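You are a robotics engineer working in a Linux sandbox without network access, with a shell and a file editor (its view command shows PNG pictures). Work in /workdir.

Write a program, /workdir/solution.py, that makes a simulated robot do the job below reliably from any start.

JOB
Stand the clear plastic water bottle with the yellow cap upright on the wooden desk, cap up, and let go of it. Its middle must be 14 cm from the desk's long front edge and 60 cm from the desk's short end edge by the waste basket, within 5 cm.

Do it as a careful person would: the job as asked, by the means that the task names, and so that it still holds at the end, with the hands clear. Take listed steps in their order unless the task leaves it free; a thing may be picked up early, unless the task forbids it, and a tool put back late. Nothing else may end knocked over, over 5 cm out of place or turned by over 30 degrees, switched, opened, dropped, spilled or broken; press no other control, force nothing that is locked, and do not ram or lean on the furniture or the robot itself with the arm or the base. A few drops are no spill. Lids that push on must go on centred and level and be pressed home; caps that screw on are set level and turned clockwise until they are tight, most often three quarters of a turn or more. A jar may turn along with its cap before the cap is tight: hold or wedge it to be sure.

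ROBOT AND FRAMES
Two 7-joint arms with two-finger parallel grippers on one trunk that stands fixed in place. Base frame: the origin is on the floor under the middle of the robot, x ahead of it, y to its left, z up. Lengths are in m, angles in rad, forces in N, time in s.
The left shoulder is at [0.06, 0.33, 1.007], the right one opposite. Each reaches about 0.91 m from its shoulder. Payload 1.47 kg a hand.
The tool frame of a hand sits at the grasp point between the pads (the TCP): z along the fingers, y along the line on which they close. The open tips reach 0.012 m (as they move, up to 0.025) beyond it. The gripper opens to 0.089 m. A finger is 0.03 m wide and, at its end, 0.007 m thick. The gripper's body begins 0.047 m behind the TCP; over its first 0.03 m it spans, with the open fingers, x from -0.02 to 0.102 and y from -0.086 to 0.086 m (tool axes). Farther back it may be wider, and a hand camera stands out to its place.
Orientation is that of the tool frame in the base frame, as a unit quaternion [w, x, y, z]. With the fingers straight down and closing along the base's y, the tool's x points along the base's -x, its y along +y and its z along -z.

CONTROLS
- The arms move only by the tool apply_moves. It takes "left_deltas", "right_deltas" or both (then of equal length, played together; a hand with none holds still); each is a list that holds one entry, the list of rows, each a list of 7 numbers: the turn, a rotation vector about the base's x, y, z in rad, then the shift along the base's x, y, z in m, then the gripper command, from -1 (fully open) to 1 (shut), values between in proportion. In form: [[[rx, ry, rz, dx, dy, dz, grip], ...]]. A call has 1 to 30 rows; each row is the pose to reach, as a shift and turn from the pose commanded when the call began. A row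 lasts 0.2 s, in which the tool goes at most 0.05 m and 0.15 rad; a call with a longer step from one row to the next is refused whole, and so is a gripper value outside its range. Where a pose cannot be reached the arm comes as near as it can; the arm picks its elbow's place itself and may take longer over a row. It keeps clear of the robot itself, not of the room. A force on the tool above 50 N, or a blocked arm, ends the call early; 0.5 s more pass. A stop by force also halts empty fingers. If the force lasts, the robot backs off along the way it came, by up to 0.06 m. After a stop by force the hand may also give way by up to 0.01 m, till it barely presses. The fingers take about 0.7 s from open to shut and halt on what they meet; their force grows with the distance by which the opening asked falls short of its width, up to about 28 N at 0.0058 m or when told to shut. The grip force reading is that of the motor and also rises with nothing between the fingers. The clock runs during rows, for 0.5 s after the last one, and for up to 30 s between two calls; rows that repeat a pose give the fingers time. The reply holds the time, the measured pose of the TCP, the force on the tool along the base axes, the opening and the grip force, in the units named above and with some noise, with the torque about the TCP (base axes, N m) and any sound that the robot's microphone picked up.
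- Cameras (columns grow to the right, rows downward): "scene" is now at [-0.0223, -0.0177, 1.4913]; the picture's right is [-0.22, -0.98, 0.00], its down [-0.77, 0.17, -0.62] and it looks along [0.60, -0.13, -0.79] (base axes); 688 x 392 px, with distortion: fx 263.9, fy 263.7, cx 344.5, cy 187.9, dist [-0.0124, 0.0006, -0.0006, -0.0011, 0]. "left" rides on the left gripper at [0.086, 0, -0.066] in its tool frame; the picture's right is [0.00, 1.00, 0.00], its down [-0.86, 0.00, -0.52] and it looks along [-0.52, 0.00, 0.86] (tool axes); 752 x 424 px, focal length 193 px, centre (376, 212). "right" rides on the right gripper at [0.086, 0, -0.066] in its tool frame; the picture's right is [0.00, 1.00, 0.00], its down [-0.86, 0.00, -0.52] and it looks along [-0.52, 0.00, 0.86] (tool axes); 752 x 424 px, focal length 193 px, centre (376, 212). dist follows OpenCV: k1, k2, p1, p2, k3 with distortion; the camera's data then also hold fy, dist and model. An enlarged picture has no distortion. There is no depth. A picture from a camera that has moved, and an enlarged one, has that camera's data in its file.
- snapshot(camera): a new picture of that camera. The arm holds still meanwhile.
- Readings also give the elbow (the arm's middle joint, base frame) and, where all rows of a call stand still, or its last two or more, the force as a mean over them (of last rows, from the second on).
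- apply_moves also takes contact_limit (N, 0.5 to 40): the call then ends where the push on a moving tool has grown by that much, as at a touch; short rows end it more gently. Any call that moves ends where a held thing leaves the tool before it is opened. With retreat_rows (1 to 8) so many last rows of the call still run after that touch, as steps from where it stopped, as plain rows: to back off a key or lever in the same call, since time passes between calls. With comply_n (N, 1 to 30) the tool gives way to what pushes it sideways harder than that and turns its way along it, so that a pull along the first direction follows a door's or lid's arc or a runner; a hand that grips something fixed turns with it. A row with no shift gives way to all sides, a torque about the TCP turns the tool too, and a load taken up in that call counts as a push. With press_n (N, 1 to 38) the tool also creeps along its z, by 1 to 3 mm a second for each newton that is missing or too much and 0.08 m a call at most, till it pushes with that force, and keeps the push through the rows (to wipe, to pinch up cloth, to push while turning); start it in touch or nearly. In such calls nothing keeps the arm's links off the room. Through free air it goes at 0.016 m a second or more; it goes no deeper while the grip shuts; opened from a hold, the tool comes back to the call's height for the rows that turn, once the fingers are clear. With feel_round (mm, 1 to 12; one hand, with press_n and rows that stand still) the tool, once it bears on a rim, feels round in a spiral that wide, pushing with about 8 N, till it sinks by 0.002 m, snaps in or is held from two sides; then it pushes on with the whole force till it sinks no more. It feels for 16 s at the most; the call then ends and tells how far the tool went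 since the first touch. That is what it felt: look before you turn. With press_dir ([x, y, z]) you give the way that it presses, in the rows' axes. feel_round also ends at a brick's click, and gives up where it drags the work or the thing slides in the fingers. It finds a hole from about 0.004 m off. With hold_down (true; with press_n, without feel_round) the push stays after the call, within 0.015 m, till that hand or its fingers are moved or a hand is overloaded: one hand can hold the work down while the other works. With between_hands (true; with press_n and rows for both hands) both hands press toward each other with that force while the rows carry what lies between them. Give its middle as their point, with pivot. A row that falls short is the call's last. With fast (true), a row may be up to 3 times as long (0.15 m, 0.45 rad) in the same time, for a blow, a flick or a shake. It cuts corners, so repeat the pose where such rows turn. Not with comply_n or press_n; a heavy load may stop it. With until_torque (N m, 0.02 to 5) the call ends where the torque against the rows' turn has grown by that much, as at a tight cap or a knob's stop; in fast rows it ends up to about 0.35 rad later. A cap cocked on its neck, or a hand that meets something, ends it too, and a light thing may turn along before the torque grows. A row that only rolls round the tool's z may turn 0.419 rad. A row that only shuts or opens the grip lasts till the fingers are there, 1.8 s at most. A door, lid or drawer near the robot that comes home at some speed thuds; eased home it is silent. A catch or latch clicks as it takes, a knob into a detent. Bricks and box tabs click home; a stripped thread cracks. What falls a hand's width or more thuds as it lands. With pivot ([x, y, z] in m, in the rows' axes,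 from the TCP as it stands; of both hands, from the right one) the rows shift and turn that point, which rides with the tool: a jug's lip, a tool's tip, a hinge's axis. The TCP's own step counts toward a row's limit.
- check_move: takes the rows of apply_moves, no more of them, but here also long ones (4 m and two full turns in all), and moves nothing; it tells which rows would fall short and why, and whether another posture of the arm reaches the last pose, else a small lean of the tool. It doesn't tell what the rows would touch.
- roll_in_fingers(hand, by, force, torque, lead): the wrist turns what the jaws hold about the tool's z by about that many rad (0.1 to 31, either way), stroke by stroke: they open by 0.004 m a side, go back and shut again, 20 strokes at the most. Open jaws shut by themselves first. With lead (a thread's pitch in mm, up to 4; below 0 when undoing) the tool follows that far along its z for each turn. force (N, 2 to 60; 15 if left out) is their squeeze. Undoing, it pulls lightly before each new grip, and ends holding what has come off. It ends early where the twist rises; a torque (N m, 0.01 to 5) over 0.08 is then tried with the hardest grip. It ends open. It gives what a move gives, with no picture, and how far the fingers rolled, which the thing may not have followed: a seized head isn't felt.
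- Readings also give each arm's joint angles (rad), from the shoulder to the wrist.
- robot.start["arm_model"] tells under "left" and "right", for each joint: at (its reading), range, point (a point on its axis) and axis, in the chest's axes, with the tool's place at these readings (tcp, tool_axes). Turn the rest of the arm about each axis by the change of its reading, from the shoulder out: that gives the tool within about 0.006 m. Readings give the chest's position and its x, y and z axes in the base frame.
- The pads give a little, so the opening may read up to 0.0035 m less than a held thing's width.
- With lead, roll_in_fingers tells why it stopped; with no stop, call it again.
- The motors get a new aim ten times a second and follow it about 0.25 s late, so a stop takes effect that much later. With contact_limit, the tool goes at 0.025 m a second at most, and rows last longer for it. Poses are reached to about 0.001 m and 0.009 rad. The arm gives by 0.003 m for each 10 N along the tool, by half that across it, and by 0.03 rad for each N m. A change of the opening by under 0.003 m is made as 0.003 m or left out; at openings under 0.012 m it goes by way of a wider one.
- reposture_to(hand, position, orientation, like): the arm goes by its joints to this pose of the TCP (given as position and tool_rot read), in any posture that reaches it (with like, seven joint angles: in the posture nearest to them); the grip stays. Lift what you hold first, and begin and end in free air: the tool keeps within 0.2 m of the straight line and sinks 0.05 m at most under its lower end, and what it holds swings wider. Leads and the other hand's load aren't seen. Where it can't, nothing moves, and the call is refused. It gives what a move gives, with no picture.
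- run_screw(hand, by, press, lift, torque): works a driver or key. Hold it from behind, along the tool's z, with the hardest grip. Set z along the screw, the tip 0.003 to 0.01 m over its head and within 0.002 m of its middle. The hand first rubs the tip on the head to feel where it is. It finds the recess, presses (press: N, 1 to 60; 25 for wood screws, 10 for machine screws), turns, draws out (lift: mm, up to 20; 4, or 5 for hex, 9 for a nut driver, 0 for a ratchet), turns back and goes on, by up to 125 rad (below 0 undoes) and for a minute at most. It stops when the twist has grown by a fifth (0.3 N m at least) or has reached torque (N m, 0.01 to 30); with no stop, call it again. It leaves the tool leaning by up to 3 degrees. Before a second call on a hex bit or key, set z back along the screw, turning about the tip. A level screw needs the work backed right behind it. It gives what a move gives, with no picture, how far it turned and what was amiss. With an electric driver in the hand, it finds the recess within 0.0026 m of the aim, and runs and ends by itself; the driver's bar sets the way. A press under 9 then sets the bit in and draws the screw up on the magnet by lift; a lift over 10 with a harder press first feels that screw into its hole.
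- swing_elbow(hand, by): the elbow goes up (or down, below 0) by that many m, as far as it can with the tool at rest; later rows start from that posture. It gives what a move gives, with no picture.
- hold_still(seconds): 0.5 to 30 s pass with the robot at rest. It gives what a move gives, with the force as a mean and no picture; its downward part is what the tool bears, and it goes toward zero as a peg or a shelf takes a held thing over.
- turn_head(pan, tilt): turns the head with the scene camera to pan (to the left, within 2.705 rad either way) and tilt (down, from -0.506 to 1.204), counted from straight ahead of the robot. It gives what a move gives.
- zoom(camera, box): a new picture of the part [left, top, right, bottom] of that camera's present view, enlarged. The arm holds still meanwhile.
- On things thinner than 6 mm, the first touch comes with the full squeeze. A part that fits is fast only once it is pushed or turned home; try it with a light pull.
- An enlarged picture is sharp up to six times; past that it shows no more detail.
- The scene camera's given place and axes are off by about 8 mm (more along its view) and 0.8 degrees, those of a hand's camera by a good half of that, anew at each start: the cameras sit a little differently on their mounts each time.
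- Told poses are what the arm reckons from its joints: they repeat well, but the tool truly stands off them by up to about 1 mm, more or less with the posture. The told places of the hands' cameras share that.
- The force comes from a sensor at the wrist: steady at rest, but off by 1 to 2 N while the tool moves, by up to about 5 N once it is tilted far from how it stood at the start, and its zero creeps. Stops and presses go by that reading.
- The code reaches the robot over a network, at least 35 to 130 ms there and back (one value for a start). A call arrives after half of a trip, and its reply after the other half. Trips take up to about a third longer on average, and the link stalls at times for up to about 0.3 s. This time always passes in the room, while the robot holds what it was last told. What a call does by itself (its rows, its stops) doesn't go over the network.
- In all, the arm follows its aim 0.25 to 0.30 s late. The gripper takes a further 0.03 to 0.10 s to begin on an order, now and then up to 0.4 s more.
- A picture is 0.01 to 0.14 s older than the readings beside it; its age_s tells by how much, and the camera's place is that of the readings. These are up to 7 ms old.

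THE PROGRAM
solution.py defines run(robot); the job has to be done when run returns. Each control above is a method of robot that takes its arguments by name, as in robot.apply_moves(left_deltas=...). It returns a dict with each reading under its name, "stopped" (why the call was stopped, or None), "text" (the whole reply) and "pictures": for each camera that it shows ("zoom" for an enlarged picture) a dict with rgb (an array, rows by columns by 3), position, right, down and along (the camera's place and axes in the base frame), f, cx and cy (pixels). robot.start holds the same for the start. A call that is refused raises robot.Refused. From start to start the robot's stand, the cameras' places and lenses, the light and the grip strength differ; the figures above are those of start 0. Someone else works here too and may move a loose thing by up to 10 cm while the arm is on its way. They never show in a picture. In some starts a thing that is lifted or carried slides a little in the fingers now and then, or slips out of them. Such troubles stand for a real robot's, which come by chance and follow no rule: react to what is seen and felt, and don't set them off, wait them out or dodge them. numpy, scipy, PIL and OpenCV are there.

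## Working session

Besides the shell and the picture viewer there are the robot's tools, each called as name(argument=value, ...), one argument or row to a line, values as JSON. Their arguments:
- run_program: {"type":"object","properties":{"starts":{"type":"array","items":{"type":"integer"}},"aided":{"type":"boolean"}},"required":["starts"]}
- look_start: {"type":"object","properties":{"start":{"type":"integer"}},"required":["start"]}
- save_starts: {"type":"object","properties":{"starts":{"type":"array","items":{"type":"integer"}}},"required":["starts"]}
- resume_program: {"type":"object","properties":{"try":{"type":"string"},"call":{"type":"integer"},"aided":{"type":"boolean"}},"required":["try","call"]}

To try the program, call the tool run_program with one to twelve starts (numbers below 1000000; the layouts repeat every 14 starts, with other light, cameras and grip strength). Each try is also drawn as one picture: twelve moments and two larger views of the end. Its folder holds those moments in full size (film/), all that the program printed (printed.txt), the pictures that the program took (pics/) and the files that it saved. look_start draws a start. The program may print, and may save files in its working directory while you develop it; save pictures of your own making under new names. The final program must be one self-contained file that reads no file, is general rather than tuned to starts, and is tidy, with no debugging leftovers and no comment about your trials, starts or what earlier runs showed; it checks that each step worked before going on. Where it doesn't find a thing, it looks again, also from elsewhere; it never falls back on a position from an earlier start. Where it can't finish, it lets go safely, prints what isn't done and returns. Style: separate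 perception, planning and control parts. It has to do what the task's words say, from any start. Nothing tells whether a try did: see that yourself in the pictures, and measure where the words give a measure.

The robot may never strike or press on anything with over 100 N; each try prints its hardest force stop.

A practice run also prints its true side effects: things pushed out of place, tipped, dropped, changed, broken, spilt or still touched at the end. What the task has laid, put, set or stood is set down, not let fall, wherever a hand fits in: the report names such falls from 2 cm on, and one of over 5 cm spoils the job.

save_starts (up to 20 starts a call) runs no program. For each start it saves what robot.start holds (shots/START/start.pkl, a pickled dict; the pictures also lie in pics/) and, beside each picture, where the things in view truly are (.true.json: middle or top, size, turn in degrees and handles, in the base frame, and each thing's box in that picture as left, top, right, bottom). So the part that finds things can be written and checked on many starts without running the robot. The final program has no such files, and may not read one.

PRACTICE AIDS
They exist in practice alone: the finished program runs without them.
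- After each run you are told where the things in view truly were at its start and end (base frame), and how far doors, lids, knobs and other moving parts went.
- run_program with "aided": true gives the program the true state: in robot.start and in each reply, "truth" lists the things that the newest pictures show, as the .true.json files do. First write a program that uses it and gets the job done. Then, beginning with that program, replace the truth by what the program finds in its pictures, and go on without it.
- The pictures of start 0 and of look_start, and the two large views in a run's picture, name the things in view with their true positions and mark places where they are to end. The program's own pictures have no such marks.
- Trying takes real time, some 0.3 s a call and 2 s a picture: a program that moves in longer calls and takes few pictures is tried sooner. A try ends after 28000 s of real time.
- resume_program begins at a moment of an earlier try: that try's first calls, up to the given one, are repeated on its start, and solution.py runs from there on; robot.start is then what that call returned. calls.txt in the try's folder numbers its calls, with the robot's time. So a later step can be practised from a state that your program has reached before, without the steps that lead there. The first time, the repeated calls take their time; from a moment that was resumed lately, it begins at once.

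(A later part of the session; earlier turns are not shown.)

run_program(
  starts=[0,4,11,12,13,14],
  aided=true,
)

```text
start 0: the program ran to its end; ended at 51 s after 29 calls; force stops 0; side effects: none; picture: runs/007_start0/film.png
truly, at the start (base frame, m): water bottle middle [0.631, 0.106, 0.782], turned -180.0 degrees; side desk front top [0.64, -0.13, 0.75], turned -90.0 degrees; lid middle [0.631, 0.209, 0.782], turned -180.0 degrees; screen cleaning pad middle [0.64, -0.027, 0.764], turned 0.0 degrees; touch stylus middle [0.79, -0.251, 0.754], turned -85.0 degrees; percussion shaker middle [0.815, -0.115, 0.805], turned -90.0 degrees; cassette middle [0.805, -0.01, 0.755], turned -96.0 degrees
truly, at the end (base frame, m): water bottle middle [0.642, -0.141, 0.856], turned 106.0 degrees; side desk front top [0.64, -0.13, 0.75], turned -90.0 degrees; lid middle [0.642, -0.141, 0.96], turned 106.0 degrees; screen cleaning pad middle [0.64, -0.027, 0.764], turned 0.0 degrees; percussion shaker middle [0.815, -0.115, 0.805], turned -90.0 degrees; cassette middle [0.805, -0.01, 0.755], turned -96.0 degrees; cassette middle [0.82, 0.12, 0.755], turned -86.0 degrees; touch stylus middle [0.79, -0.251, 0.754], turned -85.0 degrees; rechargeable battery middle [0.9, -0.061, 0.761], turned 0.0 degrees; rechargeable battery middle [0.9, -0.032, 0.761], turned 0.0 degrees; rechargeable battery middle [0.9, 0.0, 0.761], turned 0.0 degrees; battery tray middle [0.9, -0.03, 0.758], turned -90.0 degrees; tape stop key middle [0.922, 0.076, 0.795], slid to -0.0 (shut 0.0, open 0.004)
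truly, parts that move: tape stop key slides from 0 (shut) to 4 (open) mm: -0 at the start, -0 to -0 on the way, -0 at the end; tape play key slides from 0 (shut) to 4 (open) mm: -0 at the start, -0 to -0 on the way, -0 at the end; tape rewind key slides from 0 (shut) to 4 (open) mm: -0 at the start, -0 to -0 on the way, -0 at the end; cassette lid turns from 0 (shut) to 100 (open) degrees: -0 at the start, -0 to -0 on the way, -0 at the end; top grey drawer unit drawer slides from 0 (shut) to 455 (open) mm: 0 at the start, 0 to 0 on the way, 0 at the end
Done: the bottle stands 0.139 m from the front edge and 0.597 m from the end.

start 4: the program ran to its end; ended at 49 s after 30 calls; force stops 0; side effects: none; picture: runs/007_start4/film.png
truly, at the start (base frame, m): water bottle middle [0.681, 0.106, 0.782], turned -180.0 degrees; side desk front top [0.69, -0.13, 0.75], turned -90.0 degrees; lid middle [0.681, 0.209, 0.782], turned -180.0 degrees; screen cleaning pad middle [0.69, -0.027, 0.764], turned 0.0 degrees
truly, at the end (base frame, m): water bottle middle [0.695, -0.156, 0.856], turned 108.0 degrees; side desk front top [0.69, -0.13, 0.75], turned -90.0 degrees; lid middle [0.695, -0.156, 0.96], turned 108.0 degrees; screen cleaning pad middle [0.69, -0.027, 0.764], turned 0.0 degrees; percussion shaker middle [0.865, -0.115, 0.805], turned -90.0 degrees; cassette middle [0.855, -0.01, 0.755], turned -96.0 degrees; touch stylus middle [0.84, -0.251, 0.754], turned -85.0 degrees; cassette middle [0.87, 0.12, 0.755], turned -86.0 degrees; rechargeable battery middle [0.95, -0.061, 0.761], turned 0.0 degrees; rechargeable battery middle [0.95, -0.032, 0.761], turned 0.0 degrees; rechargeable battery middle [0.95, 0.0, 0.761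], turned 0.0 degrees; battery tray middle [0.95, -0.03, 0.758], turned -90.0 degrees; tape stop key middle [0.972, 0.076, 0.795], slid to -0.0 (shut 0.0, open 0.004)
truly, parts that move: tape stop key slides from 0 (shut) to 4 (open) mm: -0 at the start, -0 to -0 on the way, -0 at the end; tape play key slides from 0 (shut) to 4 (open) mm: -0 at the start, -0 to -0 on the way, -0 at the end; tape rewind key slides from 0 (shut) to 4 (open) mm: -0 at the start, -0 to -0 on the way, -0 at the end; cassette lid turns from 0 (shut) to 100 (open) degrees: -0 at the start, -0 to -0 on the way, -0 at the end; top grey drawer unit drawer slides from 0 (shut) to 455 (open) mm: 0 at the start, 0 to 0 on the way, 0 at the end
Done: the bottle stands 0.141 m from the front edge and 0.600 m from the end.

start 11: the program ran to its end; ended at 54 s after 30 calls; force stops 0; side effects: none; picture: runs/007_start11/film.png
truly, at the start (base frame, m): water bottle middle [0.681, 0.156, 0.782], turned -180.0 degrees; side desk front top [0.69, -0.08, 0.75], turned -90.0 degrees; screen cleaning pad middle [0.69, 0.023, 0.764], turned 0.0 degrees
truly, at the end (base frame, m): water bottle middle [0.698, -0.107, 0.856], turned 110.0 degrees; side desk front top [0.69, -0.08, 0.75], turned -90.0 degrees; lid middle [0.698, -0.107, 0.96], turned 110.0 degrees; screen cleaning pad middle [0.69, 0.023, 0.764], turned 0.0 degrees; percussion shaker middle [0.865, -0.065, 0.805], turned -90.0 degrees; cassette middle [0.855, 0.04, 0.755], turned -96.0 degrees; touch stylus middle [0.84, -0.201, 0.754], turned -85.0 degrees; cassette middle [0.87, 0.17, 0.755], turned -86.0 degrees; rechargeable battery middle [0.95, -0.011, 0.761], turned 0.0 degrees; rechargeable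 battery middle [0.95, 0.018, 0.761], turned 0.0 degrees; rechargeable battery middle [0.95, 0.05, 0.761], turned 0.0 degrees; battery tray middle [0.95, 0.02, 0.758], turned -90.0 degrees; tape stop key middle [0.972, 0.126, 0.795], slid to -0.0 (shut 0.0, open 0.004)
truly, parts that move: tape stop key slides from 0 (shut) to 4 (open) mm: -0 at the start, -0 to -0 on the way, -0 at the end; tape play key slides from 0 (shut) to 4 (open) mm: -0 at the start, -0 to -0 on the way, -0 at the end; tape rewind key slides from 0 (shut) to 4 (open) mm: -0 at the start, -0 to -0 on the way, -0 at the end; cassette lid turns from 0 (shut) to 100 (open) degrees: -0 at the start, -0 to -0 on the way, -0 at the end; top grey drawer unit drawer slides from 0 (shut) to 455 (open) mm: 0 at the start, 0 to 0 on the way, 0 at the end
Done: the bottle stands 0.134 m from the front edge and 0.606 m from the end.

start 12: the program ran to its end; ended at 78 s after 49 calls; force stops 0; side effects: none; picture: runs/007_start12/film.png
truly, at the start (base frame, m): water bottle middle [0.681, 0.106, 0.782], turned -180.0 degrees; side desk front top [0.69, -0.13, 0.75], turned -90.0 degrees; screen cleaning pad middle [0.69, -0.027, 0.764], turned 0.0 degrees
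truly, at the end (base frame, m): water bottle middle [0.693, -0.152, 0.856], turned 107.0 degrees; side desk front top [0.69, -0.13, 0.75], turned -90.0 degrees; lid middle [0.693, -0.152, 0.96], turned 107.0 degrees; screen cleaning pad middle [0.69, -0.041, 0.764], turned 6.0 degrees; percussion shaker middle [0.865, -0.115, 0.805], turned -90.0 degrees; cassette middle [0.855, -0.01, 0.755], turned -96.0 degrees; touch stylus middle [0.84, -0.251, 0.754], turned -85.0 degrees; cassette middle [0.87, 0.12, 0.755], turned -86.0 degrees; rechargeable battery middle [0.95, -0.061, 0.761], turned 0.0 degrees; rechargeable battery middle [0.95, -0.032, 0.761], turned 0.0 degrees; rechargeable battery middle [0.95, 0.0, 0.761], turned 0.0 degrees; battery tray middle [0.95, -0.03, 0.758], turned -90.0 degrees; tape stop key middle [0.972, 0.076, 0.795], slid to -0.0 (shut 0.0, open 0.004)
truly, parts that move: tape stop key slides from 0 (shut) to 4 (open) mm: -0 at the start, -0 to -0 on the way, -0 at the end; tape play key slides from 0 (shut) to 4 (open) mm: -0 at the start, -0 to -0 on the way, -0 at the end; tape rewind key slides from 0 (shut) to 4 (open) mm: -0 at the start, -0 to -0 on the way, -0 at the end; cassette lid turns from 0 (shut) to 100 (open) degrees: -0 at the start, -0 to -0 on the way, -0 at the end; top grey drawer unit drawer slides from 0 (shut) to 455 (open) mm: 0 at the start, 0 to 0 on the way, 0 at the end
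Looking for the bottle anew: stopped in row 5 (left hand): the held thing left the tool; the commanded pose is now the measured one
Done: the bottle stands 0.146 m from the front edge and 0.595 m from the end.

start 13: the program ran to its end; ended at 77 s after 46 calls; force stops 0; side effects: none; picture: runs/007_start13/film.png
truly, at the start (base frame, m): water bottle middle [0.681, 0.156, 0.782], turned -180.0 degrees; side desk front top [0.69, -0.08, 0.75], turned -90.0 degrees; lid middle [0.681, 0.259, 0.782], turned -180.0 degrees; screen cleaning pad middle [0.69, 0.023, 0.764], turned 0.0 degrees; mug middle [0.875, 0.32, 0.797], turned 50.0 degrees; cassette middle [0.87, 0.17, 0.755], turned -86.0 degrees; touch stylus middle [0.84, -0.201, 0.754], turned -85.0 degrees
truly, at the end (base frame, m): water bottle middle [0.696, -0.102, 0.856], turned 110.0 degrees; side desk front top [0.69, -0.08, 0.75], turned -90.0 degrees; lid middle [0.696, -0.102, 0.96], turned 110.0 degrees; screen cleaning pad middle [0.691, 0.016, 0.764], turned 3.0 degrees; percussion shaker middle [0.865, -0.065, 0.805], turned -90.0 degrees; cassette middle [0.855, 0.04, 0.755], turned -96.0 degrees; touch stylus middle [0.84, -0.201, 0.754], turned -85.0 degrees; cassette middle [0.87, 0.17, 0.755], turned -86.0 degrees; rechargeable battery middle [0.95, -0.011, 0.761], turned 0.0 degrees; rechargeable battery middle [0.95, 0.018, 0.761], turned 0.0 degrees; rechargeable battery middle [0.95, 0.05, 0.761], turned 0.0 degrees; battery tray middle [0.95, 0.02, 0.758], turned -90.0 degrees; tape stop key middle [0.972, 0.126, 0.795], slid to -0.0 (shut 0.0, open 0.004)
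truly, parts that move: tape stop key slides from 0 (shut) to 4 (open) mm: -0 at the start, -0 to -0 on the way, -0 at the end; tape play key slides from 0 (shut) to 4 (open) mm: -0 at the start, -0 to -0 on the way, -0 at the end; tape rewind key slides from 0 (shut) to 4 (open) mm: -0 at the start, -0 to -0 on the way, -0 at the end; cassette lid turns from 0 (shut) to 100 (open) degrees: -0 at the start, -0 to -0 on the way, -0 at the end; top grey drawer unit drawer slides from 0 (shut) to 455 (open) mm: 0 at the start, 0 to 0 on the way, 0 at the end
Looking for the bottle anew: stopped in row 5 (left hand): the held thing left the tool; the commanded pose is now the measured one
Done: the bottle stands 0.130 m from the front edge and 0.607 m from the end.

start 14: the program ran to its end; ended at 47 s after 29 calls; force stops 0; side effects: none; picture: runs/007_start14/film.png
truly, at the start (base frame, m): water bottle middle [0.631, 0.106, 0.782], turned -180.0 degrees; side desk front top [0.64, -0.13, 0.75], turned -90.0 degrees; lid middle [0.631, 0.209, 0.782], turned -180.0 degrees; screen cleaning pad middle [0.64, -0.027, 0.764], turned 0.0 degrees
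truly, at the end (base frame, m): water bottle middle [0.64, -0.156, 0.856], turned 105.0 degrees; side desk front top [0.64, -0.13, 0.75], turned -90.0 degrees; lid middle [0.64, -0.156, 0.96], turned 105.0 degrees; screen cleaning pad middle [0.64, -0.027, 0.764], turned 0.0 degrees; percussion shaker middle [0.815, -0.115, 0.805], turned -90.0 degrees; cassette middle [0.805, -0.01, 0.755], turned -96.0 degrees; touch stylus middle [0.79, -0.251, 0.754], turned -85.0 degrees; cassette middle [0.82, 0.12, 0.755], turned -86.0 degrees; rechargeable battery middle [0.9, -0.061, 0.761], turned 0.0 degrees; rechargeable battery middle [0.9, -0.032, 0.761], turned 0.0 degrees; rechargeable battery middle [0.9, 0.0, 0.761], turned 0.0 degrees; battery tray middle [0.9, -0.03, 0.758], turned -90.0 degrees; tape stop key middle [0.922, 0.076, 0.795], slid to -0.0 (shut 0.0, open 0.004)
truly, parts that move: tape stop key slides from 0 (shut) to 4 (open) mm: -0 at the start, -0 to -0 on the way, -0 at the end; tape play key slides from 0 (shut) to 4 (open) mm: -0 at the start, -0 to -0 on the way, -0 at the end; tape rewind key slides from 0 (shut) to 4 (open) mm: -0 at the start, -0 to -0 on the way, -0 at the end; cassette lid turns from 0 (shut) to 100 (open) degrees: -0 at the start, -0 to -0 on the way, -0 at the end; top grey drawer unit drawer slides from 0 (shut) to 455 (open) mm: 0 at the start, 0 to 0 on the way, 0 at the end
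Done: the bottle stands 0.141 m from the front edge and 0.598 m from the end.
```

```bash
cd /workdir/dev; ls; wc -l part1.py part2.py; cat mk.sh; cat part1.py
```

```text
an.py
data.py
draw.py
explore.py
full.py
geo.py
kin.py
lg.py
mk.sh
mont.py
p0.py
part1.py
part1_tracker.py
part2.py
rel.py
t1.py
t2.py
t3.py
t4.py
t5.py
t6.py
t7.py
t8.py
tail.py
trk.py
  412 part1.py
  532 part2.py
  944 total
#!/bin/sh
cd /workdir/dev; cat part1.py part2.py > full.py
if [ "$1" = dev ]; then cat full.py tail.py > ../solution.py; else cp full.py ../solution.py; fi
python -c "import ast;ast.parse(open('/workdir/solution.py').read())"
"""Stand the water bottle upright on the desk, 14 cm from its front edge and 60 cm from its end.

A hand's camera measures the desk's edges and finds the bottle by its yellow cap and its label. One
hand takes the bottle round the label, turns it upright on a low path to the goal and sets it down by
touch. The other hand watches from the side, so that a slide in the fingers is made up for. A bottle
that is lost, or that does not end standing on the goal, is sought and taken anew.
"""
from dataclasses import dataclass, replace
from itertools import product

import cv2
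import numpy as np
from scipy.ndimage import maximum_filter, uniform_filter1d
from scipy.spatial.transform import Rotation

# The goal, from the desk's front edge and from its end by the waste basket (the left end).
GOAL_FROM_FRONT = 0.14
GOAL_FROM_END = 0.60
GOAL_MARGIN = 0.045

# The bottle; heights count from its base.
BOTTLE_RADIUS = 0.032
BOTTLE_HEIGHT = 0.216
LABEL_RADIUS = 0.031
LABEL_BOTTOM, LABEL_TOP = 0.063, 0.114
CAP_RADIUS = 0.016
CAP_MIDDLE, CAP_LENGTH = 0.207, 0.018

# The hand, in tool axes: its palm lies behind the TCP, and its camera stands out along x.
PALM_DEPTH, PALM_HALF_WIDTH = 0.047, 0.02
CAMERA_REACH = 0.102
FULL_OPENING = 0.089

UP = np.array([0.0, 0.0, 1.0])


def unit(vector):
    return vector / np.linalg.norm(vector, axis=-1, keepdims=True)


def level(angle):
    """The level direction(s) at this heading."""
    return np.stack([np.cos(angle), np.sin(angle), np.zeros_like(angle)], axis=-1)


def heading(vector):
    return float(np.arctan2(vector[1], vector[0]))


def square_to(vector, axis):
    """The direction of that part of a vector which is square to the axis."""
    return unit(vector - np.sum(vector * axis, axis=-1, keepdims=True) * axis)


def angle_between(first, second):
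    return float(np.arccos(np.clip(first @ second, -1.0, 1.0)))


def turn(rotation_vector):
    return cv2.Rodrigues(np.asarray(rotation_vector, float))[0]


def turn_between(start, end):
    """The rotation vector, in base axes, that takes one orientation to another."""
    return Rotation.from_matrix(end @ start.T).as_rotvec()


def ramp(value, zero, one):
    return np.clip((value - zero) / (one - zero), 0.0, 1.0)


@dataclass(frozen=True)
class Pose:
    """The TCP's place, and the tool's axes as columns."""
    place: np.ndarray
    axes: np.ndarray

    def shifted(self, shift):
        return Pose(self.place + shift, self.axes)

    def backed(self, distance):
        return self.shifted(-distance * self.axes[:, 2])


@dataclass(frozen=True)
class Desk:
    """The front corner of the desk's top at the basket end, and the way in from the front edge."""
    corner: np.ndarray
    inward: np.ndarray

    @property
    def height(self):
        return self.corner[2]

    @property
    def along(self):
        return np.cross(self.inward, UP)

    def point(self, from_end, from_front, above=0.0):
        return (self.corner + np.multiply.outer(from_end, self.along)
                + np.multiply.outer(from_front, self.inward) + above * UP)

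    def measure(self, point):
        """How far points lie from the end, from the front edge and above the top."""
        offset = point - self.corner
        return offset @ self.along, offset @ self.inward, offset @ UP


@dataclass(frozen=True)
class Bottle:
    """The middle of the bottle's base, and the direction from there to its cap."""
    base: np.ndarray
    axis: np.ndarray

    def at(self, height):
        return self.base + height * self.axis

    @property
    def middle(self):
        return self.at(BOTTLE_HEIGHT / 2)

    @property
    def stands(self):
        return angle_between(self.axis, UP) < np.radians(45)

    @property
    def bottom(self):
        """The height of its lowest point."""
        return (min(self.base[2], self.at(BOTTLE_HEIGHT)[2])
                - BOTTLE_RADIUS * np.linalg.norm(self.axis[:2]))

    def shifted(self, shift):
        return Bottle(self.base + shift, self.axis)

    def distance_to(self, other):
        return max(np.linalg.norm(self.at(h) - other.at(h)) for h in (LABEL_BOTTOM, CAP_MIDDLE))


@dataclass(frozen=True)
class Grip:
    """How the bottle sits between the pads."""
    lean: float    # of the hand toward the cap, from square to the bottle
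    height: float  # of the TCP along the bottle
    offset: float  # of the TCP from the bottle's axis, toward the hand
    camera: int    # 1 with the hand's camera on the side of the bottle's base, -1 on that of its cap

    def directions(self):
        """The bottle's axis, and the direction square to it toward the hand, in tool axes."""
        cos, sin = np.cos(self.lean), np.sin(self.lean)
        return np.array([-self.camera * cos, 0.0, -sin]), np.array([self.camera * sin, 0.0, -cos])

    def bottle(self, pose):
        axis, outward = (pose.axes @ direction for direction in self.directions())
        return Bottle(pose.place - self.offset * outward - self.height * axis, axis)

    def fitted(self, pose, bottle):
        """The grip, with the camera on the same side, that this bottle has in a hand at this pose."""
        axis = bottle.axis @ pose.axes
        lean = float(np.arctan2(-axis[2], -self.camera * axis[0]))
        axis, outward = (pose.axes @ direction for direction in replace(self, lean=lean).directions())
        return Grip(lean, (pose.place - bottle.base) @ axis, (pose.place - bottle.base) @ outward, self.camera)

    def pose(self, bottle, outward):
        """The tool's pose with this grip on the bottle, the hand being on its `outward` side."""
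        outward = square_to(outward, bottle.axis)
        local_axis, local_outward = self.directions()
        local = np.column_stack([local_axis, local_outward, np.cross(local_axis, local_outward)])
        world = np.column_stack([bottle.axis, outward, np.cross(bottle.axis, outward)])
        return Pose(bottle.at(self.height) + self.offset * outward, world @ local.T)


# --------------------------------------------------------------------------------------------------
# Perception
# --------------------------------------------------------------------------------------------------

class View:
    """A picture with its camera's geometry and maps of the colours that matter."""

    def __init__(self, picture):
        self.place = np.asarray(picture["position"], float)
        self.axes = np.column_stack([picture[name] for name in ("right", "down", "along")])
        self.focal = np.array([picture["f"], picture.get("fy", picture["f"])])
        self.centre = np.array([picture["cx"], picture["cy"]]) - 0.5
        self.rgb = np.ascontiguousarray(picture["rgb"], dtype=np.uint8)
        if picture.get("dist") is not None:
            matrix = np.diag([*self.focal, 1.0])
            matrix[:2, 2] = self.centre
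            self.rgb = cv2.undistort(self.rgb, matrix, np.asarray(picture["dist"], float))
        self._map_colours()

    def _map_colours(self):
        """Colours are judged against the wood in the same picture, which takes out the light's cast."""
        smooth = cv2.GaussianBlur(self.rgb.astype(np.float32), (0, 0), 0.8) + 6
        red, green, blue = cv2.split(smooth)
        greenness, blueness = np.log(green / red), np.log(blue / green)
        wood = (greenness > -0.8) & (greenness < -0.2) & (blueness < -0.5) & (red > 50) & (red < 255)
        reference = np.array([200.0, 122.0, 46.0])
        if wood.mean() > 0.01:
            reference = np.median(smooth[wood & (red >= 0.9 * np.median(red[wood]))], axis=0)
        red0, green0, blue0 = map(float, reference)
        greenness -= np.log(green0 / red0)
        blueness -= np.log(blue0 / green0)
        past_orange = (green - blue) - (green0 - blue0) / (red0 - blue0) * (red - blue)

        self.wood = ramp(greenness, 0.32, 0.22) * ramp(blueness, 0.55, 0.4)
        self.yellow = (ramp(past_orange / (red + 30), 0.02, 0.15) * ramp(greenness, 0.65, 0.52)
                       * ramp(blueness, 0.7, 0.5) * ramp(green / red0, 0.2, 0.4))
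        self.green = (ramp(greenness, 0.52, 0.7) * ramp(np.log(green / blue), 0.1, 0.25)
                      * ramp(green / red0, 0.15, 0.3))
        white = ramp(blueness, 0.25, 0.5) * ramp(smooth.min(axis=2) / red0, 0.3, 0.75)
        self.label = np.maximum(white, self.green)

    def pixels(self, points):
        local = (points - self.place) @ self.axes
        pixels = local[..., :2] / np.maximum(local[..., 2:], 1e-3) * self.focal + self.centre
        return np.clip(pixels, -1e4, 1e4).astype(np.float32)

    def rays(self, pixels):
        flat = (pixels - self.centre) / self.focal
        return np.concatenate([flat, np.ones_like(flat[..., :1])], axis=-1) @ self.axes.T

    def shows(self, points):
        pixels = self.pixels(points)
        return np.all((pixels >= 0) & (pixels <= np.array(self.rgb.shape[1::-1]) - 1), axis=-1)

    def sample(self, image, points):
        """The image's values where a two-dimensional array of points appears in it."""
        return cv2.remap(image.astype(np.float32, copy=False), self.pixels(points), None,
                         cv2.INTER_LINEAR, borderMode=cv2.BORDER_REPLICATE)


def wood_outline(view):
    """Short stretches of the outline of the wood, as rays through their ends, wood on their left."""
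    mask = cv2.morphologyEx((view.wood > 0.5).astype(np.uint8), cv2.MORPH_OPEN, np.ones((3, 3)))
    contours, _ = cv2.findContours(mask, cv2.RETR_EXTERNAL, cv2.CHAIN_APPROX_NONE)
    size = np.array(mask.shape[::-1])
    stretches = [np.zeros((0, 2, 2))]
    for contour in contours:
        if cv2.contourArea(contour) > 0.004 * mask.size:
            points = uniform_filter1d(contour[:, 0].astype(float), 7, axis=0, mode="wrap")[::3]
            stretches.append(np.stack([points, np.roll(points, -1, axis=0)], axis=1))
    stretches = np.concatenate(stretches)
    rays = unit(view.rays(stretches[np.all((stretches > 3) & (stretches < size - 4), axis=(1, 2))]))
    return rays[np.all(rays[..., 2] < -0.4, axis=1)]


def edge_support(middles, steps, normal, offsets):
    """For each offset along `normal`: the stretches of outline there with wood on the normal's side."""
    straight = steps @ np.cross(normal, UP) > 0.93 * np.linalg.norm(steps, axis=1)
    votes, _ = np.histogram(middles[straight] @ normal, offsets)
    return np.convolve(votes, [0.3, 0.7, 1.0, 0.7, 0.3], mode="same")


def measure_desk(views, height):
    """The desk from its front edge and its left end, given its top's height; None if they don't show."""
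    ends = []
    for view in views:
        rays = wood_outline(view)
        ends.append(view.place + rays * (height - view.place[2]) / rays[..., 2:])
    ends = np.concatenate(ends)
    middles, steps = ends.mean(axis=1), ends[:, 1] - ends[:, 0]
    offsets = np.arange(-1.5, 1.5, 0.002)
    bins = offsets[:-1] + 0.001

    inwards = level(np.radians(np.arange(-30, 30.1, 0.5)))
    fronts = np.array([edge_support(middles, steps, inward, offsets) for inward in inwards])
    if fronts.max() < 25:
        return None
    row, column = np.unravel_index(fronts.argmax(), fronts.shape)
    inward, front = inwards[row], bins[column]

    # The end edge lies about where the front edge stops.
    along = np.cross(inward, UP)
    on_front = (np.abs(middles @ inward - front) < 0.006) & (steps @ along > 0)
    on_top = middles @ inward > front
    end = edge_support(middles[on_top], steps[on_top], along, offsets)
    end[np.abs(bins - (middles[on_front] @ along).min() + 0.03) > 0.1] = 0.0
    if end.max() < 8:
        return None
    return Desk(front * inward + bins[end.argmax()] * along + height * UP, inward)


def band_points(view, bases, axes, radius, heights, spans):
    """Points on the camera's side of a band round each bottle; spans past +-1 lie beside it."""
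    toward = view.place - bases
    toward -= np.sum(toward * axes, axis=1, keepdims=True) * axes
    distance = np.maximum(np.linalg.norm(toward, axis=1, keepdims=True), 1.1 * radius)
    toward = toward / distance
    angle = spans * np.arcsin(radius / distance)
    inside = np.maximum(radius ** 2 - (distance * np.sin(angle)) ** 2, 0.0)
    reach = distance * np.cos(angle) - np.sqrt(inside)
    return (bases[:, None] + heights[:, None] * axes[:, None]
            + (distance - reach * np.cos(angle))[..., None] * toward[:, None]
            + (reach * np.sin(angle))[..., None] * np.cross(axes, toward)[:, None])


def cap_points(view, bases, axes, rows, spans):
    """Points over each cap: its rim from below, rim and top from above. Past +-1 they lie beside it."""
    middles = bases + CAP_MIDDLE * axes
    sight = unit(middles - view.place)
    across = unit(np.cross(axes, sight) + 1e-9)
    cos = np.sum(sight * axes, axis=1, keepdims=True)
    half_length = CAP_LENGTH / 2 * np.sqrt(np.maximum(1 - cos ** 2, 0.0)) + CAP_RADIUS * np.abs(cos)
    whole = (middles[:, None] + (rows * half_length)[..., None] * np.cross(sight, across)[:, None]
             + (CAP_RADIUS * spans)[:, None] * across[:, None])
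    rim = band_points(view, bases, axes, CAP_RADIUS, CAP_MIDDLE + rows * CAP_LENGTH / 2, spans)
    return np.where(cos[..., None] > 0, rim, whole)


def cap_score(view, bases, axes):
    """For each pose: how well a yellow spot stands out, on all sides, where the cap would be."""
    rows, spans = (grid.ravel() for grid in np.meshgrid(*[np.arange(-7.5, 8) / 4.5] * 2))
    on_cap = np.abs(rows) ** 4 + np.abs(spans) ** 4 < 0.9
    points = cap_points(view, bases, axes, rows, spans)
    yellow = view.sample(view.yellow, points)
    sides = np.array([yellow[:, (out > 1.1) & (np.abs(other) < 1)].mean(axis=1) for out, other
                      in ((rows, spans), (-rows, spans), (spans, rows), (-spans, rows))])
    contrast = yellow[:, on_cap].mean(axis=1) - (sides.mean(axis=0) + sides.max(axis=0)) / 2
    return np.maximum(contrast, 0.0) * view.shows(points[:, on_cap]).mean(axis=1)


def label_score(view, bases, axes):
    """For each pose: how well a white band with a green hem stands out where the label would be."""
    rows, spans = (grid.ravel() for grid in np.meshgrid(*[np.arange(-11.5, 12) / 8] * 2))
    on_label = np.maximum(np.abs(rows), np.abs(spans)) < 1
    heights = (LABEL_BOTTOM + LABEL_TOP) / 2 + rows * (LABEL_TOP - LABEL_BOTTOM) / 2
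    points = band_points(view, bases, axes, LABEL_RADIUS, heights, spans)
    label = view.sample(view.label, points)
    contrast = label[:, on_label].mean(axis=1) - label[:, ~on_label].mean(axis=1)
    hem = view.sample(view.green, points[:, on_label & (rows < -0.5)]).mean(axis=1)
    return (np.maximum(contrast, 0.0) * (0.3 + 0.7 * ramp(hem, 0.01, 0.07))
            * view.shows(points[:, on_label]).mean(axis=1))


def foot_score(view, bases, axes):
    """For each pose: how well the bottle's grey foot stands out from the wood behind it."""
    heights, spans = (grid.ravel() for grid in np.meshgrid(np.linspace(0.005, 0.035, 7),
                                                           np.arange(-11.5, 12) / 8))
    wood = view.sample(view.wood, band_points(view, bases, axes, BOTTLE_RADIUS, heights, spans))
    return wood[:, np.abs(spans) > 1].mean(axis=1) - wood[:, np.abs(spans) < 1].mean(axis=1)


def bottle_score(view, bases, axes):
    return np.cbrt((cap_score(view, bases, axes) + 0.01) * label_score(view, bases, axes) ** 2)


def yellow_spots(view, desk, above, count=6):
    """The places, at this height over the desk, of the most cap-like yellow spots in the view."""
    from_end, from_front = np.meshgrid(np.arange(-0.05, 1.3, 0.003), np.arange(-0.1, 0.6, 0.003))
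    points = desk.point(from_end, from_front, above)
    yellow = view.sample(view.yellow, points) * view.shows(points)
    contrast = cv2.blur(yellow, (7, 7)) - cv2.blur(yellow, (21, 21))
    peaks = (contrast == maximum_filter(contrast, 11)) & (contrast > 0.1)
    return points[peaks][np.argsort(-contrast[peaks])[:count]]


def refine_bottle(view, guess, score=bottle_score, turn_spread=0.08):
    """The best score near a guess and its pose, shifted and turned about the vertical."""
    pivot = (LABEL_TOP + CAP_MIDDLE) / 2
    sight = np.append(guess.at(pivot) - view.place, 0.0)
    mean = np.zeros(4)
    spread = np.diag([0.007, 0.007, 0.007, turn_spread]) ** 2 + 0.06 ** 2 * np.outer(sight, sight)
    random = np.random.default_rng(0)

    def poses(changes):
        axes = Rotation.from_rotvec(changes[:, 3:] * UP).apply(guess.axis)
        return guess.at(pivot) + changes[:, :3] - pivot * axes, axes

    for _ in range(10):
        changes = random.multivariate_normal(mean, spread, 150)
        scores = score(view, *poses(changes)) - 0.03 * (changes[:, 2] / 0.02) ** 2
        best = changes[np.argsort(-scores)[:20]]
        mean, spread = best.mean(axis=0), 0.7 * np.cov(best.T) + 0.3 * spread
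    bases, axes = poses(mean[None])
    return float(score(view, bases, axes)[0]), Bottle(bases[0], axes[0])


def find_bottle(view, desk, expected=None):
    """The score and the pose of the likeliest bottle, lying or standing on the desk."""
    guesses = []
    directions = level(np.radians(np.arange(0.0, 360.0, 5.0)))
    for above, axes in ((BOTTLE_RADIUS, directions), (CAP_MIDDLE, UP[None])):
        for cap in yellow_spots(view, desk, above):
            # Seen from the bottle's base, the cap shows only the near side of its rim.
            toward = view.place - cap
            from_below = (axes @ toward < 0)[:, None]
            rim = from_below * 0.7 * CAP_RADIUS * square_to(toward, axes)
            bases = cap - rim + rim[:, 2:] / toward[2] * toward - CAP_MIDDLE * axes
            scores = label_score(view, bases, axes)
            guesses.append((scores.max(), Bottle(bases[scores.argmax()], axes[scores.argmax()])))
    guesses = [guess for _, guess in sorted(guesses, key=lambda pair: -pair[0])[:3]]
    if expected is not None:
        guesses.append(expected)
    return max((refine_bottle(view, guess) for guess in guesses),
               key=lambda pair: pair[0], default=(0.0, None))


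def find_grip(view, pose, grip):
    """How the bottle now sits in the hand at `pose`, seen from the side; None if its cap doesn't show."""
    bottles = [replace(grip, lean=lean, height=height, offset=0.006).bottle(pose) for lean, height
               in product(np.radians(np.arange(-55, 60, 1.5)), np.arange(0.06, 0.15, 0.0025))]
    scores = cap_score(view, np.array([each.base for each in bottles]),
                       np.array([each.axis for each in bottles]))
    if scores.max() < 0.4:
        return None
    # The cap is now placed; swinging the foot about it gives the tilt, whatever the camera's own error.
    bottle = bottles[scores.argmax()]
    swings = np.radians(np.arange(-10, 10.1, 0.5))
    axes = Rotation.from_rotvec(np.outer(swings, pose.axes[:, 1])).apply(bottle.axis)
    bases = bottle.at(CAP_MIDDLE) - CAP_MIDDLE * axes
    best = np.argmax(np.maximum(foot_score(view, bases, axes), 0.3) - 0.5 * np.abs(swings))
    return grip.fitted(pose, Bottle(bases[best], axes[best]))
```

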